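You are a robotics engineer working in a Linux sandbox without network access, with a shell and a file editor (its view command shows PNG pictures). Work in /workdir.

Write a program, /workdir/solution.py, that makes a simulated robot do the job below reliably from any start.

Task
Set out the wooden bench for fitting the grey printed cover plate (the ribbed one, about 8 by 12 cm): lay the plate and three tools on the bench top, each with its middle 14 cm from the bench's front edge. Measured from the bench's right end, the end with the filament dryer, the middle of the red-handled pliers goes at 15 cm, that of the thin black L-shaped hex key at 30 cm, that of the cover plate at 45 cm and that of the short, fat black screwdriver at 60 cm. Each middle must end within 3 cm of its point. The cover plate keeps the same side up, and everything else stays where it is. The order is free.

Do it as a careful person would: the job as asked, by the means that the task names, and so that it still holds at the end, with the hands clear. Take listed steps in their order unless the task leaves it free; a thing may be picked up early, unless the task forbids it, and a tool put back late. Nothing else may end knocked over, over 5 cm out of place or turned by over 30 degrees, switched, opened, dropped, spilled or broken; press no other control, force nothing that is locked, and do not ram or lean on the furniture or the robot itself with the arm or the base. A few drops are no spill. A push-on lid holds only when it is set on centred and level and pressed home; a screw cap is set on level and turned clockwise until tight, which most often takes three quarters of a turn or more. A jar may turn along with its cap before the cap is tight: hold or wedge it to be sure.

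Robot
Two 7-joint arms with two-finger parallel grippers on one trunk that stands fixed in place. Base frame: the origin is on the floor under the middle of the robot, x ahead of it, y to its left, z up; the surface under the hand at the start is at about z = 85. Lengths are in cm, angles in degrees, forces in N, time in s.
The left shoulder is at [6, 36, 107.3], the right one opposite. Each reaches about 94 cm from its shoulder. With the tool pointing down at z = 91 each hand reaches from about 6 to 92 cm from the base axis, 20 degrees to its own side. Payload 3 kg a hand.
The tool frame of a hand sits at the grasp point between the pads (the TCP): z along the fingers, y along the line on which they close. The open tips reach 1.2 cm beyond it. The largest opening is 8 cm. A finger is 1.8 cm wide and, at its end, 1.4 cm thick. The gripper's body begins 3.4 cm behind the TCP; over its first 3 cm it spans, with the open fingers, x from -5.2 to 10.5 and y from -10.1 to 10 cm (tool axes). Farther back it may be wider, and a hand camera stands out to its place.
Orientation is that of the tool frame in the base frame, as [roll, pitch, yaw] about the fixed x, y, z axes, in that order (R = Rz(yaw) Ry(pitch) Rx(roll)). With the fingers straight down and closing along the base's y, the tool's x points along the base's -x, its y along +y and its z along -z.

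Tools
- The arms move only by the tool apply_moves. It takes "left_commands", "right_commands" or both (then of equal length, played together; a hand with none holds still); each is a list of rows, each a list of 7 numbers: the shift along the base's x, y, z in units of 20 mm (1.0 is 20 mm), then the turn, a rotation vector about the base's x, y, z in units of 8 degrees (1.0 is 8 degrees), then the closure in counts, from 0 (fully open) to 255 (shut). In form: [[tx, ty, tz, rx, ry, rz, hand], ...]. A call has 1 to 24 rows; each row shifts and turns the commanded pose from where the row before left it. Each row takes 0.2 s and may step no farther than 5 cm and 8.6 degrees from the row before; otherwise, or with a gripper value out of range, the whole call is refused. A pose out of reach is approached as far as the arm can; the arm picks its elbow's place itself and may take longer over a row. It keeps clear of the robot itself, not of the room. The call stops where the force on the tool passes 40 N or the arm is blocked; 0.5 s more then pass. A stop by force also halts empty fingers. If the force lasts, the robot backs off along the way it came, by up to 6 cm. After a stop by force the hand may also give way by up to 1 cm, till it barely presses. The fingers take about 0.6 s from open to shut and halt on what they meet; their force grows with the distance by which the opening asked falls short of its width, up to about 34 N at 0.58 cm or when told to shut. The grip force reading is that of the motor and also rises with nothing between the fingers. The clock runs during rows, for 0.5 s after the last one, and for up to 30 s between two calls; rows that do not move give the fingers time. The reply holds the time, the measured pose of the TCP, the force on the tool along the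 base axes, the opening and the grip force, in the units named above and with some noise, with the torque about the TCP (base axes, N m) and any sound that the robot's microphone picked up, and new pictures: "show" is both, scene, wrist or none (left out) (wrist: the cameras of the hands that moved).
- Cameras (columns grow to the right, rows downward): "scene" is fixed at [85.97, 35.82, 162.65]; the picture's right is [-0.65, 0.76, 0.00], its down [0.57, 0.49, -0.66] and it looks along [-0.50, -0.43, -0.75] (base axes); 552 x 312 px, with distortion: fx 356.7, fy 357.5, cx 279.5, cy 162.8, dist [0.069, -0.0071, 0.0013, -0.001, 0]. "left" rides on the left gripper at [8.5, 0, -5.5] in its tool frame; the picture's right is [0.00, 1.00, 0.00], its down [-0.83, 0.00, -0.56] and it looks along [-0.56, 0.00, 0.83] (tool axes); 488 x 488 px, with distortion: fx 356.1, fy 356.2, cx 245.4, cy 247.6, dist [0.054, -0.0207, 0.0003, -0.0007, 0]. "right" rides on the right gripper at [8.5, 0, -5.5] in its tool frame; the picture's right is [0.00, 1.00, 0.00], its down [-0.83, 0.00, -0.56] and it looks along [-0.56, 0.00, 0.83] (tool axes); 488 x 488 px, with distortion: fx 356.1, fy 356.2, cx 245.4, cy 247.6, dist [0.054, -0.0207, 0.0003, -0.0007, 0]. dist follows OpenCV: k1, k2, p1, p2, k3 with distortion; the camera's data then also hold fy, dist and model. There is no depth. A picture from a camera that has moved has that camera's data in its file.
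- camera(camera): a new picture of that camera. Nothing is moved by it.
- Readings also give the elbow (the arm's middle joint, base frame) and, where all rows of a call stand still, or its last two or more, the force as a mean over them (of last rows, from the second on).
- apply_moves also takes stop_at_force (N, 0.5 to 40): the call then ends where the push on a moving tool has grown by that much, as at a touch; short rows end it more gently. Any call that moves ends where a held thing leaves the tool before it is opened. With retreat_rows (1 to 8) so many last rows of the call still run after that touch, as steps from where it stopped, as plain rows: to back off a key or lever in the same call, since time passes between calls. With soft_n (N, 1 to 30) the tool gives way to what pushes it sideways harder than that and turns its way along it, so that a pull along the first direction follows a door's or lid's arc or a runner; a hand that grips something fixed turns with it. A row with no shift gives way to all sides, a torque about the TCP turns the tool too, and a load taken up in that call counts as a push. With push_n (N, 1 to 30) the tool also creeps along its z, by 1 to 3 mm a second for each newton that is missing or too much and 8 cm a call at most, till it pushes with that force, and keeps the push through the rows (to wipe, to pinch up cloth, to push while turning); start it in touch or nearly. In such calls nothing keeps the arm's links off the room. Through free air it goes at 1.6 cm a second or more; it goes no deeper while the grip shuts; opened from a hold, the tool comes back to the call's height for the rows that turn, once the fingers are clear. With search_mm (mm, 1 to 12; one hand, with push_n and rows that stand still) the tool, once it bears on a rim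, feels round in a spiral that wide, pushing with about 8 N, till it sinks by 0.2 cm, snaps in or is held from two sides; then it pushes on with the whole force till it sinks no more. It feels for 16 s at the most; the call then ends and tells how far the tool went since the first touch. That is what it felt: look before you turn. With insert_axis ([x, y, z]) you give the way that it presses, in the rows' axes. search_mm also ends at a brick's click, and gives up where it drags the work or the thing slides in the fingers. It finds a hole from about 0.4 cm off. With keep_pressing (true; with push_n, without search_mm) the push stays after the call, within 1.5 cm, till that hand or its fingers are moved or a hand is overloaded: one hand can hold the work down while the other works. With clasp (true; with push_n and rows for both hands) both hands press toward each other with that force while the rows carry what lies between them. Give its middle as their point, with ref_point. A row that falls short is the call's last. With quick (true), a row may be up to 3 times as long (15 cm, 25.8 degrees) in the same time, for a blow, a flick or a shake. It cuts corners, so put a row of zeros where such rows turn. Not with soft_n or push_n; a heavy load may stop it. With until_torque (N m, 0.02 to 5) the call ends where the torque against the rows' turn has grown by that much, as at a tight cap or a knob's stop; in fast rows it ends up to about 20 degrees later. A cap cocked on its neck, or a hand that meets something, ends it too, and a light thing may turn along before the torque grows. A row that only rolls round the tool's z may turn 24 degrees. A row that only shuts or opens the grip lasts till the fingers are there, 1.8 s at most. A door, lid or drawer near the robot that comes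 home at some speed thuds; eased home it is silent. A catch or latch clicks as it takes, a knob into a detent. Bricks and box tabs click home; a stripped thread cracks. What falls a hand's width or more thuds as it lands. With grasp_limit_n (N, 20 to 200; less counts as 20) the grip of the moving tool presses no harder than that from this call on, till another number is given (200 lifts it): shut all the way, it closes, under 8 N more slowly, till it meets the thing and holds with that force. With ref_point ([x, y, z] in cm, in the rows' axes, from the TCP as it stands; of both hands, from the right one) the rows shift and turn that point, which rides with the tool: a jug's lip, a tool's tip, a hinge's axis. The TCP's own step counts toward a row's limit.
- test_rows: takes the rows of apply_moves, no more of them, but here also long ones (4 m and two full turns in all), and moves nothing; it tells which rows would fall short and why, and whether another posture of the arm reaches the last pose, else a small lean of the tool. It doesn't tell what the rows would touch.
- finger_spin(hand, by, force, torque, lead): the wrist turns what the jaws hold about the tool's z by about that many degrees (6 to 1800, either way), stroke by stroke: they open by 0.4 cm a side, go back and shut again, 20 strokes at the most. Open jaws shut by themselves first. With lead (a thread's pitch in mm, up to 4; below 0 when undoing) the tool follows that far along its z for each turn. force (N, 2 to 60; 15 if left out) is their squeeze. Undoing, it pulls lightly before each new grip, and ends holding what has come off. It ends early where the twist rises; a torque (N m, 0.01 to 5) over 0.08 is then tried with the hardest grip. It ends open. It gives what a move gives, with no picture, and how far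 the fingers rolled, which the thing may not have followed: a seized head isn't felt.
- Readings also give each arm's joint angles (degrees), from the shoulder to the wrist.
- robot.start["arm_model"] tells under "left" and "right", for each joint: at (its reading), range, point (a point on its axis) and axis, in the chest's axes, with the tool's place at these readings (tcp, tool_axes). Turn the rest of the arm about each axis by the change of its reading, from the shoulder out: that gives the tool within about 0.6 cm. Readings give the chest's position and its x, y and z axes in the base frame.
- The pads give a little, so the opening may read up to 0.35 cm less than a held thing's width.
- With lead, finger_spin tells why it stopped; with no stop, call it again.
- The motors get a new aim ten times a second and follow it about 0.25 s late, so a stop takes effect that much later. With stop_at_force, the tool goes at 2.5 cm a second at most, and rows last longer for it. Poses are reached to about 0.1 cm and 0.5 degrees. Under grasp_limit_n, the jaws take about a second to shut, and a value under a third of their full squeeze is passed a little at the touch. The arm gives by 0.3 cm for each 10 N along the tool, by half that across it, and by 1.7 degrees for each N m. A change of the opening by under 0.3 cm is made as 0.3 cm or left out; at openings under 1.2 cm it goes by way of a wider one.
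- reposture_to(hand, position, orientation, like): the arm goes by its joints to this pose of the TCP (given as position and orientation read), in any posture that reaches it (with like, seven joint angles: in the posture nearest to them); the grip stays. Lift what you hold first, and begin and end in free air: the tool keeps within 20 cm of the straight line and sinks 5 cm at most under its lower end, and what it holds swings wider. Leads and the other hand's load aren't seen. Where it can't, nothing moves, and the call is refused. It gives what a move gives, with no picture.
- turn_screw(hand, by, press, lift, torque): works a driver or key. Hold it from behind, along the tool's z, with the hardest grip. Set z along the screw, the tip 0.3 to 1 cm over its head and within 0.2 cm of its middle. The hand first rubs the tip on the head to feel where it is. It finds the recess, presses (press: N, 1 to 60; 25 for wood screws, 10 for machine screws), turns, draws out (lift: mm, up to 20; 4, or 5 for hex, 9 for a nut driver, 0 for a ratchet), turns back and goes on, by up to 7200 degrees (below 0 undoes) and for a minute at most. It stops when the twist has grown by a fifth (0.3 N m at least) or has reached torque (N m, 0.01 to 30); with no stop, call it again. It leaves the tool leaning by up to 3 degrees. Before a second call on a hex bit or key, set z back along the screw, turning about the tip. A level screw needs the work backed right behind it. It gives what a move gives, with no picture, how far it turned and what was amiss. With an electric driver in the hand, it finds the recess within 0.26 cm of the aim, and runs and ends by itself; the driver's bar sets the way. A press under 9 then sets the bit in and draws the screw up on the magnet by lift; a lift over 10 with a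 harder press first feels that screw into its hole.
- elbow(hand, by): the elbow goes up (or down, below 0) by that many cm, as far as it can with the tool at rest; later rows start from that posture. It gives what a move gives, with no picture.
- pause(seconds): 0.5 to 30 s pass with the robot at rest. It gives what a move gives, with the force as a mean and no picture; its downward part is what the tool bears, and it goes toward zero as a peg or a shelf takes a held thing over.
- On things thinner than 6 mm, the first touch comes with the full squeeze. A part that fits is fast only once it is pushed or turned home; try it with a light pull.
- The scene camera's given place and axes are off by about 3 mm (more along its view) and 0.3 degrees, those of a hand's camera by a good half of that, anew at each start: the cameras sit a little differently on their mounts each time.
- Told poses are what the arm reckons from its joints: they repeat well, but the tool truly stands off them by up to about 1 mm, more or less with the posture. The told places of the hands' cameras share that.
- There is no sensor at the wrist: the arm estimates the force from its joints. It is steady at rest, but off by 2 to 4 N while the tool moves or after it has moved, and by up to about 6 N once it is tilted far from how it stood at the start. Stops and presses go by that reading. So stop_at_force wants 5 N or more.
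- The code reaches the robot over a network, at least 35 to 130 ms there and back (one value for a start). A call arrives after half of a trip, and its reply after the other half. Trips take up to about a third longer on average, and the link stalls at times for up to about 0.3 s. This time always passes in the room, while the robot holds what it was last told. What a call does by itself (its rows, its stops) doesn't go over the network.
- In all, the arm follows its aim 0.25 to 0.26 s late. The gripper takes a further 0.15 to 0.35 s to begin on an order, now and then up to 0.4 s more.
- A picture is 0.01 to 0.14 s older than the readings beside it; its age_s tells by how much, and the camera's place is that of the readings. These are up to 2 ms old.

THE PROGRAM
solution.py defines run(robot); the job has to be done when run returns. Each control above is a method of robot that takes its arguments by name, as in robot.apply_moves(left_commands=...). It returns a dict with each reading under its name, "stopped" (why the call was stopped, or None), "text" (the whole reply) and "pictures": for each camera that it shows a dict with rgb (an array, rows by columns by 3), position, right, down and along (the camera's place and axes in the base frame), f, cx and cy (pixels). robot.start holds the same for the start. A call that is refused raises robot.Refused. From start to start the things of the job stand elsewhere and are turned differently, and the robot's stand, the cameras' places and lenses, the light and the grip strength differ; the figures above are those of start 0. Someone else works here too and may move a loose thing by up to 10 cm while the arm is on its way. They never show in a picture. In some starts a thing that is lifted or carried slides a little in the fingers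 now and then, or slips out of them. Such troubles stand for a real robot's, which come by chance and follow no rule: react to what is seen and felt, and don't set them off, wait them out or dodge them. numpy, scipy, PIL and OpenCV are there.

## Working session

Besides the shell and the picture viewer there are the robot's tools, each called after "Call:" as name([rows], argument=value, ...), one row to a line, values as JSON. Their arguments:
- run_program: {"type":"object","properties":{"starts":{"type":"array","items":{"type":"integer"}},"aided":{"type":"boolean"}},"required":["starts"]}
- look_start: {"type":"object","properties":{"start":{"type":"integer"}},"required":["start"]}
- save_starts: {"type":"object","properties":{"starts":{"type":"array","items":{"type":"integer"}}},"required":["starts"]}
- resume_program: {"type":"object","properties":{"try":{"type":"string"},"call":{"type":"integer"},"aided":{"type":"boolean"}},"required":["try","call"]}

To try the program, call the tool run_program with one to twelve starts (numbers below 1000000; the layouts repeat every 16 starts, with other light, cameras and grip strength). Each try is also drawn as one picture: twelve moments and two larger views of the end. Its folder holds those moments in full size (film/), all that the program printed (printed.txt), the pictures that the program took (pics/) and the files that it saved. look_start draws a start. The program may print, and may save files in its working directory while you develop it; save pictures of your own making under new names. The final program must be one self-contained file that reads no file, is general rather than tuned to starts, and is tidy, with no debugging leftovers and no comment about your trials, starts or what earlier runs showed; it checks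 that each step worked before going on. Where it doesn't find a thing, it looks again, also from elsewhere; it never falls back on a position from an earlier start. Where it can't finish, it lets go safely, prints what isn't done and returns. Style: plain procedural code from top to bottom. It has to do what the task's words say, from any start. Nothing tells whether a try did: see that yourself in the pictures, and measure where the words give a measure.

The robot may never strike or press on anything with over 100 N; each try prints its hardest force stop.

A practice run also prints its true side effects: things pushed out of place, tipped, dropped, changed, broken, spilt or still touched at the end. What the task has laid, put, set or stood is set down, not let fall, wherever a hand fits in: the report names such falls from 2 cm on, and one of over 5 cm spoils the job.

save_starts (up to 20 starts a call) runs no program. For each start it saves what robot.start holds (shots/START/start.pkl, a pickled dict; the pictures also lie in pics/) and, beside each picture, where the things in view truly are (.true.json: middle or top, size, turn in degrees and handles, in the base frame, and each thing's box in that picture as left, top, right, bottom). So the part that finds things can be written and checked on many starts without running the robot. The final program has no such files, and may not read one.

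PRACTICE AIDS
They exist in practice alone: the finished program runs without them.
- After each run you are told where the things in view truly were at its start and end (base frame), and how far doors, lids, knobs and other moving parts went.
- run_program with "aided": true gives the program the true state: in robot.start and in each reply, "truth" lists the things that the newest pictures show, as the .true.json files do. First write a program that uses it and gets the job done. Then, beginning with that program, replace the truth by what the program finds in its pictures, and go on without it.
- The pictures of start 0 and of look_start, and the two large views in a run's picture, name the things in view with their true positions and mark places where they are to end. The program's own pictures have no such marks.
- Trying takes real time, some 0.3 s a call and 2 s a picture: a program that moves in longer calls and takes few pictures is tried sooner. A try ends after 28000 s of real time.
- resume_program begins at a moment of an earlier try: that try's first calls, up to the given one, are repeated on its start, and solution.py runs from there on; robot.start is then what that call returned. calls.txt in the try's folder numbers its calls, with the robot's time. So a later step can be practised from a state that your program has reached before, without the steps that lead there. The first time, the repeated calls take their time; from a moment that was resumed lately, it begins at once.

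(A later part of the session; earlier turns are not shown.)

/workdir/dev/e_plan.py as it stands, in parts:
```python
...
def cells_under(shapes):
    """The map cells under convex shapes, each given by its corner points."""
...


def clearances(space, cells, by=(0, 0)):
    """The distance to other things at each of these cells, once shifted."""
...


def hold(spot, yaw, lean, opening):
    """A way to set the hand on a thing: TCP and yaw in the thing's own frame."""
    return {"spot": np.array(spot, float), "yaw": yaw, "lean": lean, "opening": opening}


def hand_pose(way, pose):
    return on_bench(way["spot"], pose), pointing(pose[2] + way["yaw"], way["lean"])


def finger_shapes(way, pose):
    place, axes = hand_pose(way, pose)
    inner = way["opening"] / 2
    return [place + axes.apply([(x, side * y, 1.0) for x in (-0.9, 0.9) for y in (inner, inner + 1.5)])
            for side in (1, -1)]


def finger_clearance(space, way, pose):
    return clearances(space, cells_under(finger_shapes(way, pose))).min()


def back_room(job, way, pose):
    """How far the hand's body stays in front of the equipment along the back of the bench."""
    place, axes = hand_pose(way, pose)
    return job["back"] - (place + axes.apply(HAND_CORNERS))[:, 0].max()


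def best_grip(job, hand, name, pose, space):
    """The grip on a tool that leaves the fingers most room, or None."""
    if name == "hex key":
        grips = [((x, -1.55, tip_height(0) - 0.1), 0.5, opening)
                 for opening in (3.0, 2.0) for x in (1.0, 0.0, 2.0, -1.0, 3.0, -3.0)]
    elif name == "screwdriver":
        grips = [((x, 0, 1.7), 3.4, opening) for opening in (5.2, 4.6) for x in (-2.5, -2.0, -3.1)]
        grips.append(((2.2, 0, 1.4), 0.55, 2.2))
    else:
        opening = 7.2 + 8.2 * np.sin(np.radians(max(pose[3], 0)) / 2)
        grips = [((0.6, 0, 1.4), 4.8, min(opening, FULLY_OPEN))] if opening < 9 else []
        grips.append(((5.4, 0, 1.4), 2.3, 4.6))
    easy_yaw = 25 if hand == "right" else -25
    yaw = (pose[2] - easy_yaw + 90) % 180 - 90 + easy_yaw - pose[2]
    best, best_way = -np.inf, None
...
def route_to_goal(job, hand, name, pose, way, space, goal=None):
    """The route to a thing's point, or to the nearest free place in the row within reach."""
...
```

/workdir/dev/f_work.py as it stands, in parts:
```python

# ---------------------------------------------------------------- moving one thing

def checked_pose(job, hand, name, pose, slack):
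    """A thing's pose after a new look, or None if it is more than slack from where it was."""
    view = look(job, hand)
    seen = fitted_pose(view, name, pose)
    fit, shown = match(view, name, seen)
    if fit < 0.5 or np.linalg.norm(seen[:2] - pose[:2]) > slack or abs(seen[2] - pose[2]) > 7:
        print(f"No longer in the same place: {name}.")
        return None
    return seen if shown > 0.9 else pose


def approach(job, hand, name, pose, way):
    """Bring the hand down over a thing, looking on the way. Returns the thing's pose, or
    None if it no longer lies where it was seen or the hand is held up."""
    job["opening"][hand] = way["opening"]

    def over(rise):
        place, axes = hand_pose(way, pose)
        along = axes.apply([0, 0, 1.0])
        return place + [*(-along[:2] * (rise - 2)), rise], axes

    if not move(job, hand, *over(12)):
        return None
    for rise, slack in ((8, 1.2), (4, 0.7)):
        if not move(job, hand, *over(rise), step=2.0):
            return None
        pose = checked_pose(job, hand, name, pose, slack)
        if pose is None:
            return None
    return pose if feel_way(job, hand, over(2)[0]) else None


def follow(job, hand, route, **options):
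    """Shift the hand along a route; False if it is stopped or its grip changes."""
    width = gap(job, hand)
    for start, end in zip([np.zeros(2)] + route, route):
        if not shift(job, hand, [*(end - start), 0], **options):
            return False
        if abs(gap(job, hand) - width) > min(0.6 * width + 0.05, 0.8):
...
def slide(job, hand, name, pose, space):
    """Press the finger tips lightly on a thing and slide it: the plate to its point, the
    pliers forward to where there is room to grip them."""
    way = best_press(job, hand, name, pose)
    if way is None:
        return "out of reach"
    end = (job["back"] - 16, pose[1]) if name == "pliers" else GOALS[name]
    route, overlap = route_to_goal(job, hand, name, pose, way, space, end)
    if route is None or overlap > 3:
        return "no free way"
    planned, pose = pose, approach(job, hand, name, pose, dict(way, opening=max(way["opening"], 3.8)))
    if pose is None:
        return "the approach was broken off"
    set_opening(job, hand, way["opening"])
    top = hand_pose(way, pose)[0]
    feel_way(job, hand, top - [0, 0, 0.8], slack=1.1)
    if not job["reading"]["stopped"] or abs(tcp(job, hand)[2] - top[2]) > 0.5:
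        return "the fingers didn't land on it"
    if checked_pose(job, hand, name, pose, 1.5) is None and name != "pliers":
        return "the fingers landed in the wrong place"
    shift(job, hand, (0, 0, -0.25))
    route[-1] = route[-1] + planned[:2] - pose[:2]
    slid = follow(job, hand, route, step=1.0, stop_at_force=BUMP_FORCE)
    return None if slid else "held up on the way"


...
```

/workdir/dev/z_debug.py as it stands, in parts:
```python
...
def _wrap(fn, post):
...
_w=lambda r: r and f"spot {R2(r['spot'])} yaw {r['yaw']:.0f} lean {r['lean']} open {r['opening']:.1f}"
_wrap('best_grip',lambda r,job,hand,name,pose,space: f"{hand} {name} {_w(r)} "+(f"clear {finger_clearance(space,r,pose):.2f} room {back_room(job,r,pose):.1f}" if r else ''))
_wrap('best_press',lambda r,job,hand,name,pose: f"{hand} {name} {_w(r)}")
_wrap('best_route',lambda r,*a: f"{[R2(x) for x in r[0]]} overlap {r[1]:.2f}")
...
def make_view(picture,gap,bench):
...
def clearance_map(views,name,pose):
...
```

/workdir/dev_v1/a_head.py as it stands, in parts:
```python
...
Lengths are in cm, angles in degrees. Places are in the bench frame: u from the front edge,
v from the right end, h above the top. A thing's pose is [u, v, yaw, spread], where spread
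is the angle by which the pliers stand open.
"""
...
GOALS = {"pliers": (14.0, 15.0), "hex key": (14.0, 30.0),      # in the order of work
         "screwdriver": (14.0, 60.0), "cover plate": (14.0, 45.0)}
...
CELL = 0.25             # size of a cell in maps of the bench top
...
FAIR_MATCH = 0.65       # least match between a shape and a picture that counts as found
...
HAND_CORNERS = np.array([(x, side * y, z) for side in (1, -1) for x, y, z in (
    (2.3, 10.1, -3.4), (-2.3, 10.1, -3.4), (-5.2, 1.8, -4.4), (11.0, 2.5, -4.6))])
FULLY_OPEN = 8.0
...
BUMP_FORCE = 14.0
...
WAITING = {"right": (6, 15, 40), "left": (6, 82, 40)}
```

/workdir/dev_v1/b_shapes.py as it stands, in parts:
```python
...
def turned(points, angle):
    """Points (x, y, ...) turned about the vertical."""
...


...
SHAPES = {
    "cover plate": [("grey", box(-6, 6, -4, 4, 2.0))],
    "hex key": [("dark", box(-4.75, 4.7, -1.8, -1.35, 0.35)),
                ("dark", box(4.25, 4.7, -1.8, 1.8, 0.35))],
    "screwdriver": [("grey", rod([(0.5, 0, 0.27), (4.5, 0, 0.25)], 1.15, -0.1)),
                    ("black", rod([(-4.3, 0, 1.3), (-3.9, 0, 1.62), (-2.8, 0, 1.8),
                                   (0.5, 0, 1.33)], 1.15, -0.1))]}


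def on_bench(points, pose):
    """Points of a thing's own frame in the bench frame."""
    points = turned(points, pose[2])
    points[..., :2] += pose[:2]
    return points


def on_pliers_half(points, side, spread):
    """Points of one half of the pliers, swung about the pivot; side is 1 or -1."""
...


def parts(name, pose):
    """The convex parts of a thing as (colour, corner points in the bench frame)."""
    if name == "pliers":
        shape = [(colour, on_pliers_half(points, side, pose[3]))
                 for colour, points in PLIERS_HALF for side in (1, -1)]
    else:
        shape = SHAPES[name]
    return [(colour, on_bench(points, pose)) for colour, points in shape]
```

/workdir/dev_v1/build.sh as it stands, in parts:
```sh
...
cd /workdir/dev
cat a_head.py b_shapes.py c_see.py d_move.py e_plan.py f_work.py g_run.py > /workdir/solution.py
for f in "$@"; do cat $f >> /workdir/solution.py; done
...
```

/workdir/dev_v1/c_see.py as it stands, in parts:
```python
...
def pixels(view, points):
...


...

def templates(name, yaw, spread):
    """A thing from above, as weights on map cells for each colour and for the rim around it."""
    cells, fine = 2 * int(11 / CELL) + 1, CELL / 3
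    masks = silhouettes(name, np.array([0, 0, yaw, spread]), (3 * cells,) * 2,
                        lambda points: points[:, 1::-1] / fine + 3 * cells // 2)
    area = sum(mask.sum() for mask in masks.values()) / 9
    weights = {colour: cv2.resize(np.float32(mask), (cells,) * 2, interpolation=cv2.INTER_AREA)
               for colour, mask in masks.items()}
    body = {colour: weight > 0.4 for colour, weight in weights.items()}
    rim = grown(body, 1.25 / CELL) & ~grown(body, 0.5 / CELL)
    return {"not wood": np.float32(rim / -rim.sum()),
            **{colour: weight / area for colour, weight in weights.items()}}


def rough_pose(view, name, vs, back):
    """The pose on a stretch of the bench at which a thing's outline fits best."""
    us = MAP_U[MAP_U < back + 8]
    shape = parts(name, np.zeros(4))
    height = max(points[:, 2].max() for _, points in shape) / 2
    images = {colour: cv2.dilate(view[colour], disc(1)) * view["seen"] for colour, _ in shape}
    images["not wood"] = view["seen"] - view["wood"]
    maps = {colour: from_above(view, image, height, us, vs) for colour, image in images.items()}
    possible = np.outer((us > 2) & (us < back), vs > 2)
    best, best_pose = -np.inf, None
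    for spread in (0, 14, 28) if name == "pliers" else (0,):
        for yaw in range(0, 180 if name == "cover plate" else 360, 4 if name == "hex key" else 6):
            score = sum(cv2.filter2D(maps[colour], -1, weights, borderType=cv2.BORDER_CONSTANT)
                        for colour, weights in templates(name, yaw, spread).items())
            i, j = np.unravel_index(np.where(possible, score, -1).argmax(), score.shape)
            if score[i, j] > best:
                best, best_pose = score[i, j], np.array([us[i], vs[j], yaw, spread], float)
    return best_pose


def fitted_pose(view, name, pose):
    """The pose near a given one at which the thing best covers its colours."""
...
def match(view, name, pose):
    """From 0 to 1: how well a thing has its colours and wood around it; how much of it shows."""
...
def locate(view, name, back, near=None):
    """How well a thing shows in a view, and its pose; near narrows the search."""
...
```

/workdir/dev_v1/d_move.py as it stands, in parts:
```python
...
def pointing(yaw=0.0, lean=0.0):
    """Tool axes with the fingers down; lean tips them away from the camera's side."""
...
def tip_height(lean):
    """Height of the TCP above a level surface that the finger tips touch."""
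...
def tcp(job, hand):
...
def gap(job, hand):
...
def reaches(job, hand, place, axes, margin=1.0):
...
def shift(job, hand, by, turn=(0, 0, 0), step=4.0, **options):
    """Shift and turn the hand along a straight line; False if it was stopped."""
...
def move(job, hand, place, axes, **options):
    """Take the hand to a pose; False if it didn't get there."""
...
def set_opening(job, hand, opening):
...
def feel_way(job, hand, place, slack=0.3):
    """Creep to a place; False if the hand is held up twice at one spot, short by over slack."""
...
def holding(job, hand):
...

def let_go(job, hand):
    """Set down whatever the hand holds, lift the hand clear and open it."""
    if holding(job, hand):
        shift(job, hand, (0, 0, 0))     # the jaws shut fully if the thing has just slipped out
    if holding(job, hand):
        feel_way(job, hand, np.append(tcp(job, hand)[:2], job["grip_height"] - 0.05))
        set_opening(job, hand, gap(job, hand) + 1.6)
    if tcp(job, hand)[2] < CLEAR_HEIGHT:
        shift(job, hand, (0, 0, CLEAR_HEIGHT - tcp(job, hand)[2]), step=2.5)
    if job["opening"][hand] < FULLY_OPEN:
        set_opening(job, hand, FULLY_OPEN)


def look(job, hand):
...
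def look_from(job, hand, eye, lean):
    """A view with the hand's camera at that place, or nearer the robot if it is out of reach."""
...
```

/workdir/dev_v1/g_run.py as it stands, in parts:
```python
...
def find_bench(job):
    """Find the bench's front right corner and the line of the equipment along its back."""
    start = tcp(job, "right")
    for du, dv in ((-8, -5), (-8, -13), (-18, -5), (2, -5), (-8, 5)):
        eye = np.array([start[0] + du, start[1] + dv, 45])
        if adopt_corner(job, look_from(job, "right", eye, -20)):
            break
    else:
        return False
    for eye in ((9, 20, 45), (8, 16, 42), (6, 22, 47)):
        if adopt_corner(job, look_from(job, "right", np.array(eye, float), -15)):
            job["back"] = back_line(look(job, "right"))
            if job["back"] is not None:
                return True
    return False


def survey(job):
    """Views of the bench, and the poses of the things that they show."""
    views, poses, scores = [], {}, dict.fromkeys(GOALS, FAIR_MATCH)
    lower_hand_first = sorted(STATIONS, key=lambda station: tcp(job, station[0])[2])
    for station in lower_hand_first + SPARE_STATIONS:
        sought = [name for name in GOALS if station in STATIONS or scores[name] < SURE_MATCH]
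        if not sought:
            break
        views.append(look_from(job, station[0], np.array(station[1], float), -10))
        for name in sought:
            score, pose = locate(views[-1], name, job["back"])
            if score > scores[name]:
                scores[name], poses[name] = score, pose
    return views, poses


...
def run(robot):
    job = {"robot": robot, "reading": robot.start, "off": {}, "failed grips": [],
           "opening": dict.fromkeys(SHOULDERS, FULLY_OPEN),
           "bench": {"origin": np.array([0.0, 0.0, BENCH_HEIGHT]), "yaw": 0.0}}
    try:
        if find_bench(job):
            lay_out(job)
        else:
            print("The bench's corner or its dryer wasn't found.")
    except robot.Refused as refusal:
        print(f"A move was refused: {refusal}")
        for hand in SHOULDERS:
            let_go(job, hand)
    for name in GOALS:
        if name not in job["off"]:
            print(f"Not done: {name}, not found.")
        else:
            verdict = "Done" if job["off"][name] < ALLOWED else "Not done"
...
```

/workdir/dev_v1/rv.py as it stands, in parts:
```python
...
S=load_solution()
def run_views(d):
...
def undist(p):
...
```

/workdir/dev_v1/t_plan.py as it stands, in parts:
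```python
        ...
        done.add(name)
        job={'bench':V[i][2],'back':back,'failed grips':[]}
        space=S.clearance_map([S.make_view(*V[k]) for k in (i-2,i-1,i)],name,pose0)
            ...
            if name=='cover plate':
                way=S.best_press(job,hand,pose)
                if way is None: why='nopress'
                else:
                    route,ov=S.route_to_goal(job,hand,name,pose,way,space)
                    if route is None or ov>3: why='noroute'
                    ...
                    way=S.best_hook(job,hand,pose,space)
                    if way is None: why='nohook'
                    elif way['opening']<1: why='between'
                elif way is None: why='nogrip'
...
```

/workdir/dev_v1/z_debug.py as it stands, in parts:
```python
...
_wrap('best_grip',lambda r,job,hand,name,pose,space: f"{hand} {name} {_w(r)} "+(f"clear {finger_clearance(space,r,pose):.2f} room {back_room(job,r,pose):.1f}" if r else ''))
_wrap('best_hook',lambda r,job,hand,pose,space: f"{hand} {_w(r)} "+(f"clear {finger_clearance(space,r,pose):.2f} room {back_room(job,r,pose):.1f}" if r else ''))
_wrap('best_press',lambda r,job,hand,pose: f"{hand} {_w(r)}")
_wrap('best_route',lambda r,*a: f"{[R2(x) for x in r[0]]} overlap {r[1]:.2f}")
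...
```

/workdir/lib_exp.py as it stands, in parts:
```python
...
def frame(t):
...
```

```bash
cd /workdir; for n in 19 21 23 24; do echo == $n; awk '/h2[0-9] pliers/{p=1} /h2[0-9] hex key/{p=0} p' runs/012_start$n/log.txt | grep -v -E "h45|survey|best_route" | cut -c1-135 | awk '/best_grip.*open 7.2.*room [3-9]/{print; exit} {print}'; done
```

```text
== 19
  [match] #5 h26 pliers [34.66, 23.37, 279.44, -0.27] fit 0.98 shown 1.00
  [best_grip] right pliers None 
  [best_press] right pliers spot [4.6, 0.0, 2.61] yaw -279 lean 15 open 0.3
  [match] #6 h14 pliers [34.74, 23.47, 279.9, -0.23] fit 0.97 shown 0.85
  [match] #7 h10 pliers [31.34, 34.38, 356.24, -155.34] fit 0.68 shown 0.14
  [work_on] ==== right pliers: the approach was broken off
  [match] #10 h26 pliers [27.93, 23.58, 272.05, 25.34] fit 0.95 shown 1.00
  [best_grip] right pliers spot [0.6, 0.0, 1.4] yaw -180 lean 0 open 8.0 clear 7.10 room 2.1
  [best_press] right pliers spot [4.6, 0.0, 2.61] yaw -272 lean 15 open 0.3
  [match] #11 h14 pliers [27.97, 23.61, 272.67, 25.21] fit 0.93 shown 0.91
  [match] #12 h10 pliers [27.97, 23.67, 273.22, 24.84] fit 0.93 shown 0.80
  [shift] t47.0 right by [0.0, -0.06, -2.75] -> [28.22, 18.94, 2.49] gap 0.27 F [1.0, -1.0, 2.4] stopped in row 7 (right hand): the for
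  [match] #13 h6 pliers [28.1, 23.31, 269.2, 25.37] fit 0.91 shown 0.24
  [shift] t48.0 right by [0.0, 0.0, -0.25] -> [28.2, 18.96, 2.44] gap 0.27 F [1.8, -2.2, 5.4] 
  [shift] t50.1 right by [-3.72, -0.03, 0.0] -> [24.64, 18.9, 2.52] gap 0.27 F [4.0, -1.2, 5.8] 
  [work_on] ==== right pliers: None
  [match] #16 h26 pliers [24.72, 23.5, 268.44, 24.22] fit 0.95 shown 1.00
  [best_grip] right pliers spot [0.6, 0.0, 1.4] yaw -180 lean 0 open 8.0 clear 9.95 room 5.4
  [match] #17 h15 pliers [24.89, 23.55, 266.72, 25.15] fit 0.96 shown 1.00
  [match] #18 h11 pliers [24.9, 23.65, 266.75, 25.52] fit 0.93 shown 1.00
  [shift] t75.1 right by [0.07, 0.11, -2.01] -> [24.82, 23.04, 3.43] gap 7.95 F [1.1, 1.0, -0.7] 
  [shift] t76.8 right by [0.04, 0.02, -2.03] -> [24.86, 23.04, 1.36] gap 7.95 F [0.8, -0.1, 0.5] 
  [shift] t78.5 right by [0, 0, 0] -> [24.86, 23.05, 1.37] gap 4.92 F [0.9, 0.0, 0.3] 
  [shift] t79.5 right by [0.0, 0.0, 1.5] -> [24.94, 23.1, 2.82] gap 4.92 F [0.9, -0.5, -1.8] 
  [shift] t81.5 right by [-10.9, -8.65, 0.0] -> [13.96, 14.38, 2.91] gap 4.92 F [1.7, -0.2, -0.7] 
  [work_on] ==== right pliers: None
  [shift] t82.3 right by [0, 0, 0] -> [13.99, 14.38, 2.9] gap 4.92 F [1.9, -0.4, -0.9] 
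  [shift] t83.6 right by [0.0, 0.0, -1.59] -> [14.01, 14.34, 1.38] gap 4.92 F [1.5, 0.7, 1.0] 
  [shift] t84.8 right by [0, 0, 0] -> [14.0, 14.33, 1.25] gap 6.51 F [2.2, 0.9, 1.3] 
== 21
  [match] #5 h26 pliers [35.26, 22.77, 279.16, 0.23] fit 0.98 shown 1.00
  [best_grip] right pliers None 
  [best_press] right pliers spot [4.6, 0.0, 2.61] yaw -279 lean 15 open 0.3
  [match] #6 h14 pliers [35.24, 22.83, 279.39, 0.17] fit 0.95 shown 0.86
  [match] #7 h10 pliers [35.3, 22.85, 280.68, 0.26] fit 0.91 shown 0.69
  [shift] t25.5 right by [-0.02, -0.05, -2.71] -> [36.06, 18.13, 2.46] gap 0.31 F [2.2, -0.9, 2.7] stopped in row 7 (right hand): the f
  [match] #8 h6 pliers [35.35, 22.8, 276.82, -1.36] fit 0.94 shown 0.17
  [shift] t26.5 right by [0.0, 0.0, -0.25] -> [36.04, 18.13, 2.37] gap 0.31 F [1.0, -0.9, 6.4] 
  [shift] t31.3 right by [-10.76, 0.0, 0.0] -> [25.34, 18.18, 2.39] gap 0.28 F [5.2, -1.1, 2.6] 
  [work_on] ==== right pliers: None
  [match] #11 h26 pliers [31.05, 19.88, 217.22, 0.18] fit 0.95 shown 1.00
  [best_grip] right pliers spot [0.6, 0.0, 1.4] yaw -180 lean 0 open 7.2 clear 4.85 room 2.0
  [best_press] right pliers spot [4.6, 0.0, 2.61] yaw -217 lean 15 open 0.3
  [match] #12 h14 pliers [31.3, 20.11, 217.7, 0.39] fit 0.93 shown 1.00
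  [match] #13 h10 pliers [31.39, 20.2, 218.43, 1.46] fit 0.94 shown 0.73
  [shift] t58.4 right by [-0.01, 0.05, -2.78] -> [27.62, 17.22, 2.44] gap 0.39 F [-0.6, -1.1, 3.6] stopped in row 7 (right hand): the f
  [match] #14 h6 pliers [31.8, 18.89, 206.07, 5.98] fit 0.94 shown 0.05
  [shift] t59.4 right by [0.0, 0.0, -0.25] -> [27.67, 17.23, 2.43] gap 0.42 F [-0.8, -2.8, 8.0] 
  [shift] t62.7 right by [-6.8, -0.22, 0.0] -> [21.07, 17.06, 2.43] gap 0.39 F [6.5, -4.1, 5.9] 
  [work_on] ==== right pliers: None
  [match] #17 h26 pliers [25.68, 19.2, 204.24, 0.22] fit 0.98 shown 1.00
  [best_grip] right pliers spot [0.6, 0.0, 1.4] yaw -180 lean 0 open 7.2 clear 2.40 room 9.1
== 23
  [match] #5 h26 pliers [35.02, 22.68, 279.18, 0.11] fit 0.98 shown 1.00
  [best_grip] right pliers None 
  [best_press] right pliers spot [4.6, 0.0, 2.61] yaw -279 lean 15 open 0.3
  [match] #6 h14 pliers [34.94, 22.72, 279.59, -0.07] fit 0.97 shown 0.87
  [match] #7 h10 pliers [34.97, 22.7, 280.45, -0.39] fit 0.94 shown 0.69
  [shift] t25.9 right by [-0.02, -0.01, -2.75] -> [35.77, 18.12, 2.43] gap 0.39 F [-0.4, -0.2, 1.7] stopped in row 7 (right hand): the 
  [match] #8 h6 pliers [35.04, 22.68, 277.23, -0.88] fit 0.94 shown 0.22
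  [shift] t26.9 right by [0.0, 0.0, -0.25] -> [35.74, 18.14, 2.42] gap 0.39 F [0.5, -0.9, 5.0] 
  [shift] t31.7 right by [-10.52, 0.0, 0.0] -> [25.25, 18.22, 2.43] gap 0.36 F [3.1, 1.1, 3.1] 
  [work_on] ==== right pliers: None
  [match] #11 h26 pliers [29.67, 20.12, 219.68, 0.21] fit 0.98 shown 1.00
  [best_grip] right pliers spot [0.6, 0.0, 1.4] yaw -180 lean 0 open 7.2 clear 4.39 room 3.1
== 24
  [match] #5 h26 pliers [27.66, 22.36, 279.4, 0.19] fit 0.98 shown 1.00
  [best_grip] right pliers spot [0.6, 0.0, 1.4] yaw -180 lean 0 open 7.2 clear 8.40 room 2.4
  [best_press] right pliers spot [4.6, 0.0, 2.61] yaw -279 lean 15 open 0.3
  [match] #6 h14 pliers [27.5, 22.45, 280.09, 0.21] fit 0.98 shown 0.86
  [match] #7 h10 pliers [27.56, 22.4, 280.82, -0.13] fit 0.97 shown 0.69
  [shift] t25.2 right by [0.04, -0.0, -2.72] -> [28.47, 17.8, 2.49] gap 0.36 F [0.0, -1.2, 1.5] stopped in row 7 (right hand): the forc
  [match] #8 h6 pliers [27.61, 22.41, 277.15, -1.73] fit 0.94 shown 0.21
  [shift] t26.3 right by [0.0, 0.0, -0.25] -> [28.46, 17.84, 2.47] gap 0.37 F [-1.9, -2.4, 5.9] 
  [shift] t28.2 right by [-3.16, 0.0, 0.0] -> [25.4, 17.86, 2.49] gap 0.35 F [3.2, -0.1, 4.3] 
  [work_on] ==== right pliers: None
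  [match] #11 h26 pliers [25.22, 22.32, 270.91, 0.45] fit 0.99 shown 1.00
  [best_grip] right pliers spot [0.6, 0.0, 1.4] yaw -180 lean 0 open 7.2 clear 9.10 room 5.1
```

```bash
cd /workdir; for n in 19 21 23 24; do echo == $n; awk '/h2[0-9] screwd/{p=1} /h2[0-9] cover/{p=0} p' runs/012_start$n/log.txt | grep -v -E "h45|best_route|h1[0-9] " | sed -E "s/\[survey\].*('screwdriver': [^]]*).*/[survey] \1/" | cut -c1-135 | head -12; done
```

```text
== 19
  [match] #31 h26 screwdriver [25.44, 66.53, 269.09, 0.0] fit 0.97 shown 1.00
  [best_grip] left screwdriver spot [2.2, 0.0, 1.4] yaw -360 lean 0 open 2.2 clear 2.90 room 4.7
  [shift] t175.5 left by [0.03, 0.02, -2.06] -> [25.03, 64.23, 3.36] gap 2.22 F [-0.3, 0.1, 1.8] 
  [shift] t177.1 left by [0.01, -0.0, -1.96] -> [25.03, 64.25, 1.45] gap 2.22 F [0.1, -1.1, 1.7] 
  [shift] t178.3 left by [0, 0, 0] -> [25.03, 64.25, 1.47] gap 0.54 F [0.1, -1.3, 1.8] 
  [shift] t179.2 left by [0.0, 0.0, 1.5] -> [25.01, 64.2, 2.89] gap 0.54 F [0.2, -0.4, -1.1] 
  [shift] t180.7 left by [-11.1, -6.42, 0.0] -> [17.23, 59.68, 2.99] gap 0.0 F [0.6, 0.7, 0.6] stopped in row 5 (left hand): the held t
  [work_on] ==== left screwdriver: it slipped or was held up on the way
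  [survey] 'screwdriver': [21.79, 64.06, 258.12, 0.0
  [match] #36 h26 screwdriver [21.9, 64.12, 257.78, 0.0] fit 0.98 shown 1.00
  [best_grip] left screwdriver spot [-2.5, 0.0, 1.7] yaw -360 lean 0 open 5.2 clear 3.60 room 7.5
  [shift] t204.8 left by [0.04, 0.05, -1.99] -> [22.09, 66.68, 3.65] gap 5.19 F [-0.1, 0.9, 1.2] 
== 21
  [match] #27 h26 screwdriver [25.23, 66.45, 268.64, 0.0] fit 0.98 shown 1.00
  [best_grip] left screwdriver spot [2.2, 0.0, 1.4] yaw -360 lean 0 open 2.2 clear 3.55 room 5.2
  [shift] t152.9 left by [-0.02, -0.01, -1.96] -> [24.85, 63.98, 3.42] gap 2.27 F [0.4, -0.4, 2.0] 
  [shift] t154.7 left by [-0.02, -0.03, -2.02] -> [24.87, 63.97, 1.35] gap 2.27 F [0.2, -1.0, 1.1] 
  [shift] t156.0 left by [0, 0, 0] -> [24.87, 63.97, 1.36] gap 0.53 F [-0.4, -1.5, 0.9] 
  [shift] t157.0 left by [0.0, 0.0, 1.5] -> [24.84, 63.98, 2.86] gap 0.53 F [0.2, -1.0, -1.3] 
  [shift] t159.0 left by [-10.89, -6.14, 0.0] -> [13.94, 57.82, 2.85] gap 0.53 F [0.3, -0.4, 0.0] 
  [work_on] ==== left screwdriver: None
  [shift] t159.8 left by [0, 0, 0] -> [13.95, 57.81, 2.86] gap 0.53 F [0.2, -0.5, 0.0] 
  [shift] t161.2 left by [0.0, 0.0, -1.56] -> [13.95, 57.74, 1.35] gap 0.53 F [0.6, -0.2, 1.2] 
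  [shift] t162.3 left by [0, 0, 0] -> [13.95, 57.74, 1.35] gap 2.13 F [0.5, -0.2, 1.0] 
  [survey] 'screwdriver': [14.01, 60.28, 268.4, 0.0
== 23
  [match] #26 h26 screwdriver [23.42, 67.75, 268.85, 0.0] fit 0.98 shown 1.00
  [best_grip] left screwdriver spot [2.2, 0.0, 1.4] yaw -360 lean 0 open 2.2 clear 4.90 room 7.0
  [shift] t152.6 left by [0.04, -0.13, -2.05] -> [23.22, 65.16, 3.43] gap 2.24 F [-1.4, 2.1, 1.1] 
  [shift] t154.3 left by [-0.03, 0.02, -2.03] -> [23.22, 65.13, 1.42] gap 2.24 F [0.2, 0.3, 0.5] 
  [shift] t155.7 left by [0, 0, 0] -> [23.22, 65.13, 1.44] gap 0.53 F [0.0, 0.1, 0.6] 
  [shift] t156.7 left by [0.0, 0.0, 1.5] -> [23.19, 65.15, 2.91] gap 0.53 F [-0.1, 1.8, -2.9] 
  [shift] t158.5 left by [-9.24, -7.38, 0.0] -> [14.04, 57.79, 2.9] gap 0.62 F [-0.8, 0.4, -0.3] 
  [work_on] ==== left screwdriver: None
  [shift] t158.9 left by [0, 0, 0] -> [14.04, 57.79, 2.89] gap 0.0 F [-0.9, -0.3, 0.0] stopped in row 1 (left hand): the held thing lef
  [survey] 'screwdriver': [13.53, 59.6, 271.05, 0.0
== 24
  [match] #26 h26 screwdriver [24.26, 50.82, 269.42, 0.0] fit 0.97 shown 1.00
  [best_grip] left screwdriver spot [2.2, 0.0, 1.4] yaw -360 lean 0 open 2.2 clear 2.00 room 6.1
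  [shift] t146.7 left by [0.0, -0.11, -1.94] -> [24.26, 48.57, 3.36] gap 2.16 F [0.7, -0.3, -0.2] 
  [shift] t148.3 left by [-0.01, -0.03, -1.96] -> [24.21, 48.49, 1.46] gap 2.16 F [1.1, -0.4, -0.1] 
  [shift] t149.5 left by [0, 0, 0] -> [24.22, 48.5, 1.48] gap 0.49 F [0.7, -0.5, 0.2] 
  [shift] t150.7 left by [0.0, 0.0, 1.5] -> [24.25, 48.49, 2.9] gap 0.49 F [1.0, -0.8, -2.3] 
  [shift] t152.7 left by [-10.28, 9.26, 0.0] -> [13.97, 57.73, 2.9] gap 0.49 F [0.6, -2.0, -1.6] 
  [work_on] ==== left screwdriver: None
  [shift] t153.5 left by [0, 0, 0] -> [13.99, 57.7, 2.9] gap 0.49 F [0.5, -2.0, -1.5] 
  [shift] t154.9 left by [0.0, 0.0, -1.49] -> [14.02, 57.68, 1.47] gap 0.49 F [0.4, -0.8, -0.5] 
  [shift] t155.9 left by [0, 0, 0] -> [14.02, 57.68, 1.47] gap 2.1 F [0.0, -0.7, -0.3] 
  [survey] 'screwdriver': [13.8, 59.94, 268.39, 0.0
```

```bash
cd /workdir/dev; python - <<'E'
def sub(f,a,b):
    s=open(f).read(); assert a in s,(f,a); open(f,'w').write(s.replace(a,b))
def cut(f,a,b,new):
    s=open(f).read(); i=s.index(a); j=s.index(b,i) if b else len(s); open(f,'w').write(s[:i]+new+s[j:])

sub('a_head.py','''A thing's pose is [u, v, yaw, spread], where spread
is the angle by which the pliers stand open.''','''A thing's pose is [u, v, yaw, state], where state
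is the angle by which the pliers stand open, or by which the hex key is rolled over.''')
sub('b_shapes.py','''        shape = SHAPES[name]
''','''        side = np.cos(np.radians(pose[3]))
        shape = [(colour, points * [1, side, 1]) for colour, points in SHAPES[name]]
''')
sub('b_shapes.py','''

def on_bench''','''STATES = {"pliers": (0, 14, 28), "hex key": (0, 180), "screwdriver": (0,), "cover plate": (0,)}


def on_bench''')
sub('b_shapes.py','-0.1))]}\nSTATES','-0.1))]}\nSTATES')
sub('c_see.py','def templates(name, yaw, spread):','def templates(name, yaw, state):')
sub('c_see.py','np.array([0, 0, yaw, spread])','np.array([0, 0, yaw, state])')
sub('c_see.py','for spread in (0, 14, 28) if name == "pliers" else (0,):','for state in STATES[name]:')
sub('c_see.py','templates(name, yaw, spread)','templates(name, yaw, state)')
sub('c_see.py','np.array([us[i], vs[j], yaw, spread], float)','np.array([us[i], vs[j], yaw, state], float)')

cut('d_move.py','def let_go','    if tcp(job, hand)[2] < CLEAR','''def let_go(job, hand):
    """Set down whatever the hand holds, lift the hand clear and open it."""
    if holding(job, hand) and job["reading"]["stopped"]:
        set_opening(job, hand, 0)       # after a slip, the jaws may still be shutting
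    if holding(job, hand):
        feel_way(job, hand, np.append(tcp(job, hand)[:2], job["grip height"] - 0.05))
        set_opening(job, hand, gap(job, hand) + 1.6)
''')

cut('e_plan.py','def hold(',None,'''def hold(spot, yaw, lean, opening):
    """A way to set the hand on a thing: TCP and yaw in the thing's own frame."""
    return {"spot": np.array(spot, float), "yaw": yaw, "lean": lean, "opening": opening}


def hand_pose(way, pose):
    return on_bench(way["spot"], pose), pointing(pose[2] + way["yaw"], way["lean"])


def finger_shapes(way, pose):
    place, axes = hand_pose(way, pose)
    faces = way["opening"] / 2 + np.array([0, 1.5])
    return [place + axes.apply([(x, side * y, 1.0) for x in (-0.9, 0.9) for y in faces])
            for side in (1, -1)]


def finger_clearance(space, way, pose):
    return clearances(space, cells_under(finger_shapes(way, pose))).min()


def back_room(job, way, pose):
    """How far the hand's body stays in front of the equipment along the back of the bench."""
    place, axes = hand_pose(way, pose)
    return job["back"] - (place + axes.apply(HAND_CORNERS))[:, 0].max()


def grips(name, pose):
    """The grips on a tool, best first, as (name, TCP, the tool's width there, opening)."""
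    if name == "hex key":
        long_leg = -1.55 * np.cos(np.radians(pose[3]))
        return [(f"long leg at {x}", (x, long_leg, tip_height(0) - 0.1), 0.5, opening)
                for opening in (3.0, 2.0) for x in (1.0, 0.0, 2.0, -1.0, 3.0, -3.0)]
    if name == "screwdriver":
        handle = [(f"handle at {x}", (x, 0, 1.7), 3.4, opening)
                  for opening in (5.2, 4.6) for x in (-2.5, -2.0, -3.1)]
        return handle + [("shaft", (2.2, 0, 1.4), 0.55, 2.2)]
    opening = 7.2 + 8.2 * np.sin(np.radians(max(pose[3], 0)) / 2)
    handles = [("handles", (0.6, 0, 1.4), 4.8, min(opening, FULLY_OPEN))] if opening < 9 else []
    return handles + [("head", (5.4, 0, 1.4), 2.3, 4.6)]


def best_grip(job, hand, name, pose, space):
    """The grip on a tool that leaves the fingers room and has failed least, or None."""
    easy_yaw = 25 if hand == "right" else -25
    yaw = (pose[2] - easy_yaw + 90) % 180 - 90 + easy_yaw - pose[2]
    best, best_way = -np.inf, None
    for rank, (label, spot, width, opening) in enumerate(grips(name, pose)):
        way = dict(hold(spot, yaw, 0, opening), label=label, width=width)
        room = min(finger_clearance(space, way, pose), 0.7)
        score = room - 0.03 * rank - job["failed"].count(label)
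        if (score > best and back_room(job, way, pose) > 0
                and reaches(job, hand, *hand_pose(way, pose), margin=0.3)):
            best, best_way = score, way
    return best_way


def best_hook(job, hand, pose, space):
    """A way to set the fingers behind the pliers' head and handle, or None."""
    side = 1 if np.sin(np.radians(pose[2])) < 0 else -1
    head = np.array([4.7, side * 1.25, 0])
    handle = on_pliers_half(np.array([-4.6, 2.7, 0]), side, max(pose[3], 0))
    behind = turned(head - handle, side * 90) / np.linalg.norm(head - handle)
    yaw = np.degrees(np.arctan2(behind[1], behind[0]))
    for lean, least_room in ((20, 1.0), (28, -1.0)):
        spot = (head + handle) / 2 + 0.75 * behind + [0, 0, tip_height(lean) + 0.3]
        way = hold(spot, yaw, lean, FULLY_OPEN)
        if (back_room(job, way, pose) > least_room and finger_clearance(space, way, pose) > 0
                and reaches(job, hand, *hand_pose(way, pose))):
            return way
    return None


def best_press(job, hand, name, pose):
    """A way to set the finger tips on the plate or on the pliers' pivot, as upright and as
    central as there is room for, or None."""
    if name == "pliers":
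        top, opening, choices = (4.6, 0, 1.2), 0.3, ((15, 0), (22, 0), (28, 0))
    else:
        top, opening, choices = (0, 0, 2.0), 3.8, ((15, 0), (22, 0), (22, 1.5), (28, 2), (28, 3.5))
    for lean, forward in choices:
        spot = top + turned([-forward, 0, tip_height(lean)], -pose[2])
        way = hold(spot, -pose[2], lean, opening)
        if back_room(job, way, pose) > 0 and reaches(job, hand, *hand_pose(way, pose)):
            return way
    return None


def best_route(space, cells, routes):
    """The clearest of some routes, and the area of other things that it runs into.
    A route is a list of its corners, as shifts from where the cells are."""
    at_start = (clearances(space, cells) == 0).sum()
    ranked = []
    for index, route in enumerate(routes):
        cost, overlap = 0.0, 0.0
        for start, end in zip([np.zeros(2)] + route, route):
            length = np.linalg.norm(end - start)
            stops = np.linspace(start, end, int(np.ceil(length / 0.75)) + 1)[1:]
            for stop in stops:
                room = clearances(space, cells, stop)
                area = max((room == 0).sum() - at_start, 0) * CELL ** 2
                cost += length / len(stops) * (0.05 + max(1.5 - room.min(), 0) ** 2 + 2 * area)
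                overlap = max(overlap, area)
        ranked.append((cost + 0.1 * len(route), index, overlap))
    _, index, overlap = min(ranked)
    return routes[index], overlap


def route_to(job, hand, name, pose, way, space, goal):
    """A thing's route to a goal, or to the nearest place in the row that is free and within
    this hand's reach, and the area that it runs into; the route is None if there is none."""
    place, axes = hand_pose(way, pose)
    shapes = [points for _, points in parts(name, pose)]
    cells = cells_under(shapes + finger_shapes(way, pose))
    to_goal = goal - pose[:2]
    for short in np.arange(0, max(abs(to_goal[1]) - 3, 1), 2):
        end = to_goal - [0, np.copysign(short, to_goal[1])]
        if (reaches(job, hand, place + [*end, 0], axes, margin=2.0)
                and (clearances(space, cells, end) == 0).sum() * CELL ** 2 < 1):
            break
    else:
        return None, 0.0
    routes = [[end]]
    for lane in [end[0], *np.arange(7, 27, 2) - pose[0]]:
        for aside in (0.0, -1.5, 1.5, 0.5 * end[1], 0.75 * end[1]):
            corners = np.array([(0, 0), (0, aside), (lane, aside), (lane, end[1]), end])
            route = [b for a, b in zip(corners, corners[1:]) if np.any(a != b)]
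            if all(reaches(job, hand, place + [*corner, 0], axes, margin=0.3) for corner in route):
                routes.append(route)
    return best_route(space, cells, routes)

''')

open('f_work.py','w').write('''
# ---------------------------------------------------------------- moving one thing

def checked_pose(job, hand, name, pose, slack):
    """A thing's pose after a new look, or None if it is more than slack from where it was."""
    view = look(job, hand)
    seen = fitted_pose(view, name, pose)
    fit, shown = match(view, name, seen)
    if fit < 0.5 or np.linalg.norm(seen[:2] - pose[:2]) > slack or abs(seen[2] - pose[2]) > 7:
        print(f"No longer in the same place: {name}.")
        return None
    return seen if shown > 0.9 else pose


def over(way, pose, rise):
    """The hand's pose on its way down to a thing: along the fingers, the last 2 cm plumb."""
    place, axes = hand_pose(way, pose)
    along = axes.apply([0, 0, 1.0])
    return place + [*(along[:2] * (2 - rise)), rise], axes


def approach(job, hand, name, pose, way):
    """Bring the hand down to just over a thing, looking between the fingers on the way.
    Returns the thing's pose, or None if it has moved or the hand is held up."""
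    job["opening"][hand] = max(way["opening"], 3.0)
    if not move(job, hand, *over(way, pose, 12)):
        return None
    for rise, slack in ((8, 1.2), (4, 0.7)):
        if not move(job, hand, *over(way, pose, rise), step=2.0):
            return None
        pose = checked_pose(job, hand, name, pose, slack)
        if pose is None:
            return None
    job["opening"][hand] = way["opening"]
    return pose if feel_way(job, hand, over(way, pose, 2)[0]) else None


def follow(job, hand, route, **options):
    """Shift the hand along a route; False if it is stopped or its grip changes."""
    width = gap(job, hand)
    for start, end in zip([np.zeros(2)] + route, route):
        if not shift(job, hand, [*(end - start), 0], **options):
            return False
        if abs(gap(job, hand) - width) > min(0.6 * width + 0.05, 0.8):
            return False
    return True


def carry(job, hand, name, pose, way, space):
    """Grip a tool and carry it to just over its point, low enough that a fall does no harm."""
    if route_to(job, hand, name, pose, way, space, GOALS[name])[0] is None:
        return "no free place"
    pose = approach(job, hand, name, pose, way)
    if pose is None:
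        return "the approach was broken off"
    if not feel_way(job, hand, hand_pose(way, pose)[0]):
        job["failed"].append(way["label"])
        return "a finger met something"
    job["grip height"] = tcp(job, hand)[2]
    set_opening(job, hand, 0)
    if not holding(job, hand) or abs(gap(job, hand) - way["width"]) > 1.0:
        job["failed"].append(way["label"])
        return "the grip missed"
    route, overlap = route_to(job, hand, name, pose, way, space, GOALS[name])
    if route is None:
        return "no free place"
    lifted = shift(job, hand, (0, 0, 1.5 if overlap < 0.5 else 4.0), step=1.0)
    if lifted and holding(job, hand) and follow(job, hand, route, step=2.0):
        return None
    return "held up on the way" if holding(job, hand) else "slipped out of the fingers"


def draw_forward(job, hand, pose, way, space):
    """Draw the pliers away from the back with the fingers, to where they can be gripped."""
    pose = approach(job, hand, "pliers", pose, way)
    if pose is None:
        return "the approach was broken off"
    if not feel_way(job, hand, hand_pose(way, pose)[0]):
        job["failed"].append("hook")
        return "a finger met something"
    pull = np.clip(pose[0] - (job["back"] - 16), 4, 12)
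    cells = cells_under([points for _, points in parts("pliers", pose)])
    routes = [[np.array([-pull, pull * aside])] for aside in (0, -0.12, 0.12, -0.25, 0.25)]
    route, _ = best_route(space, cells, routes)
    drawn = follow(job, hand, route, step=1.0, stop_at_force=BUMP_FORCE)
    shift(job, hand, (0.5, 0, 0))
    return None if drawn else "held up on the way"


def slide(job, hand, name, pose, space, goal):
    """Press the finger tips lightly on a thing and slide it to a goal."""
    way = best_press(job, hand, name, pose)
    if way is None:
        return "out of reach"
    route, overlap = route_to(job, hand, name, pose, way, space, goal)
    if route is None or overlap > 3:
        return "no free way"
    planned, pose = pose, approach(job, hand, name, pose, way)
    if pose is None:
        return "the approach was broken off"
    top = hand_pose(way, pose)[0]
    feel_way(job, hand, top - [0, 0, 0.8], slack=1.1)
    if not job["reading"]["stopped"] or abs(tcp(job, hand)[2] - top[2]) > 0.5:
        return "the fingers missed the top"
    if name == "cover plate" and checked_pose(job, hand, name, pose, 1.5) is None:
        return "the fingers landed off their spot"
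    shift(job, hand, (0, 0, -0.25))
    route[-1] = route[-1] + planned[:2] - pose[:2]
    slid = follow(job, hand, route, step=1.0, stop_at_force=BUMP_FORCE)
    return None if slid else "held up on the way"


def work_on(job, hand, name, pose, views):
    """One attempt at a thing. Returns None, or what went wrong."""
    other = "left" if hand == "right" else "right"
    if not move(job, other, np.array(WAITING[other], float), pointing()):
        return "the other hand couldn't make room"
    view = look_from(job, hand, (pose[0] - 15, pose[1], 26), 0)
    score, pose = locate(view, name, job["back"], near=pose)
    if score < FAIR_MATCH:
        return "not found in the close look"
    space = clearance_map(views + [view], name, pose)
    if name == "cover plate":
        return slide(job, hand, name, pose, space, GOALS[name])
    grip = best_grip(job, hand, name, pose, space)
    cramped = grip is None or back_room(job, grip, pose) < 3
    if name == "pliers" and cramped and pose[0] > job["back"] - 18:
        hook = best_hook(job, hand, pose, space)
        if hook is None or "hook" in job["failed"]:
            return slide(job, hand, name, pose, space, pose[:2] - [5, 0])
        return draw_forward(job, hand, pose, hook, space)
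    if grip is None:
        return "no room for a grip"
    return carry(job, hand, name, pose, grip, space)

''')
sub('g_run.py','"failed grips": []','"failed": []')
sub('g_run.py','np.array(station[1], float)','station[1]')
sub('g_run.py','np.array(eye, float), -15','eye, -15')
sub('g_run.py','eye = np.array([start[0] + du, start[1] + dv, 45])','eye = (start[0] + du, start[1] + dv, 45)')
sub('z_debug.py',"_wrap('best_press'","""_wrap('best_hook',lambda r,job,hand,pose,space: f"{hand} {_w(r)} "+(f"clear {finger_clearance(space,r,pose):.2f} room {back_room(job,r,pose):.1f}" if r else ''))
_wrap('best_press'""")
s=open('t_plan.py').read()
s=s.replace("'failed grips'","'failed'").replace("S.best_press(job,hand,pose)","S.best_press(job,hand,name,pose)").replace("S.route_to_goal(job,hand,name,pose,way,space)","S.route_to(job,hand,name,pose,way,space,S.GOALS[name])")
s=s.replace("""if way is None: why='nohook'
                    elif way['opening']<1: why='between'""","""if way is None:
                        way=S.best_press(job,hand,name,pose)
                        if way is None: why='nopress'
                        else:
                            route,ov=S.route_to(job,hand,name,pose,way,space,pose[:2]-[5,0]); why='press' if route is not None and ov<=3 else 'pressnoroute'""").replace("            if why:","            if why and why not in ('press','shaft'):")
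open('t_plan.py','w').write(s)
E
./build.sh z_debug.py; awk 'length>100' a_head.py b_shapes.py c_see.py d_move.py e_plan.py f_work.py g_run.py; grep -n -B3 -A3 STATES b_shapes.py;  python t_plan.py 40 010 011 009 | grep -v " 0/"
```

```text
856 /workdir/solution.py
38-    "screwdriver": [("grey", rod([(0.5, 0, 0.27), (4.5, 0, 0.25)], 1.15, -0.1)),
39-                    ("black", rod([(-4.3, 0, 1.3), (-3.9, 0, 1.62), (-2.8, 0, 1.8),
40-                                   (0.5, 0, 1.33)], 1.15, -0.1))]}
41:STATES = {"pliers": (0, 14, 28), "hex key": (0, 180), "screwdriver": (0,), "cover plate": (0,)}
42-
43-
44-def on_bench(points, pose):
009_start3 front 50
010_start0 front 30
   pliers from [31. 25.] 1/40 pressnoroute@37,17
010_start1 front 45
   pliers from [30. 24.] 2/40 nopress@36,24 pressnoroute@35,19
010_start4 front 30
   pliers from [32. 22.] 5/40 nopress@37,14 pressnoroute@36,18 pressnoroute@37,18 nopress@37,18 nopress@37,20
010_start5 front 45
   pliers from [35. 23.] 3/40 nopress@37,29 nopress@38,17 nopress@38,20
   screwdriver from [24. 66.] 1/40 finger0@27,74
010_start7 front 45
   pliers from [35. 23.] 5/40 nopress@38,26 nopress@38,26 pressnoroute@36,28 pressnoroute@37,16 pressnoroute@36,16
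   screwdriver from [23. 68.] 1/40 finger0@29,74
010_start8 front 50
011_start18 front 45
   pliers from [33. 24.] 6/40 nopress@37,23 nopress@37,23 nopress@36,16 pressnoroute@35,18 pressnoroute@38,31 pressnoroute@39,30
   screwdriver from [24. 54.] 4/40 nogrip@32,53 nogrip@33,53 nogrip@32,53 nogrip@33,54
011_start22 front 45
011_start25 front 45
   pliers from [32. 25.] 3/40 nopress@37,20 nopress@38,22 nopress@38,19
   screwdriver from [24. 50.] 1/40 finger0@28,56
011_start26 front 45
   pliers from [34. 24.] 7/40 nopress@37,17 pressnoroute@35,18 pressnoroute@36,17 nopress@38,16 nopress@38,15 nopress@38,18 nopress@37,21
   screwdriver from [23. 64.] 1/40 finger0@28,56
011_start27 front 50
   pliers from [32. 22.] 5/40 nopress@36,24 nopress@37,15 nopress@37,17 pressnoroute@36,18 pressnoroute@36,28
   screwdriver from [25. 58.] 1/40 finger0@26,50
011_start28 front 50
011_start29 front 45
   pliers from [33. 24.] 1/40 nopress@38,22
011_start30 front 50
   pliers from [29. 25.] 1/40 nopress@37,26
011_start31 front 45
```

```bash
cd /workdir; python - <<'E'
import cv2,glob,numpy as np
ims=[]
for d in sorted(glob.glob('runs/011_*')):
    f=sorted(glob.glob(d+'/space*.png'))[-1]
    im=cv2.imread(f); cv2.putText(im,d[-7:],(5,15),0,.5,(0,0,255)); ims.append(im)
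cv2.imwrite('viz/o.png',np.vstack([np.hstack(ims[i:i+3]) for i in (0,3,6)]))
E
```

```text
(no output)
```

View /workdir/viz/o.png

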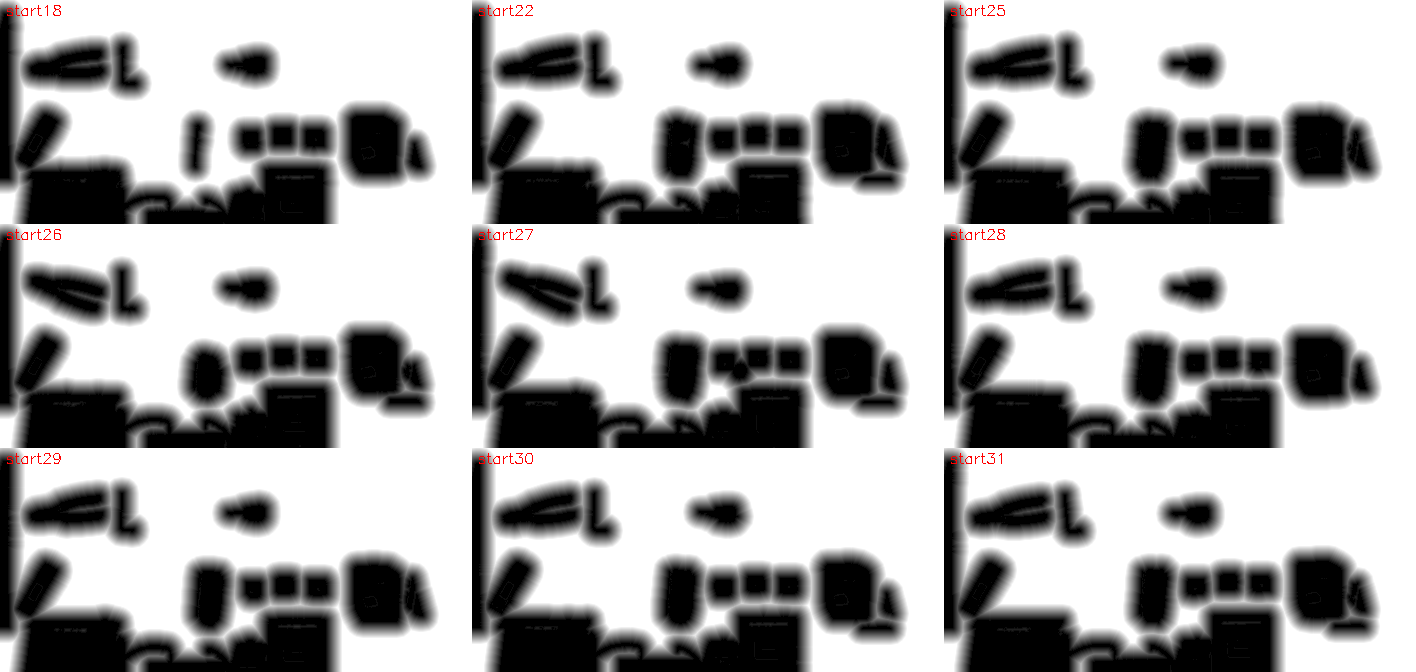

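```bash
cd /workdir/dev; cat > t_cork.py <<'E'
from rv import *
rows=[]
for n in (18,26):
    d=f'/workdir/runs/011_start{n}'; V=run_views(d); L=open(d+'/log.txt').read()
    i=int(re.findall(r'\[match\] #(\d+) h2\d cover',L)[0]); row=[]
    for k in (i-2,i-1,i):
        p,g,b=V[k]; v=S.make_view(p,g,b); im=undist(p)[...,::-1]
        c=np.clip(S.pixels(v,np.array([34,50,2.])).astype(int),100,388)
        sl=np.s_[c[1]-100:c[1]+100,c[0]-100:c[0]+100]
        row+= [im[sl],np.uint8(np.dstack([v['wood'][sl]]*3)*255)]
    rows.append(np.hstack(row))
cv2.imwrite('/workdir/viz/o.png',cv2.resize(np.vstack(rows),None,fx=1.3,fy=1.3))
E
python t_cork.py
```

```text
(no output)
```

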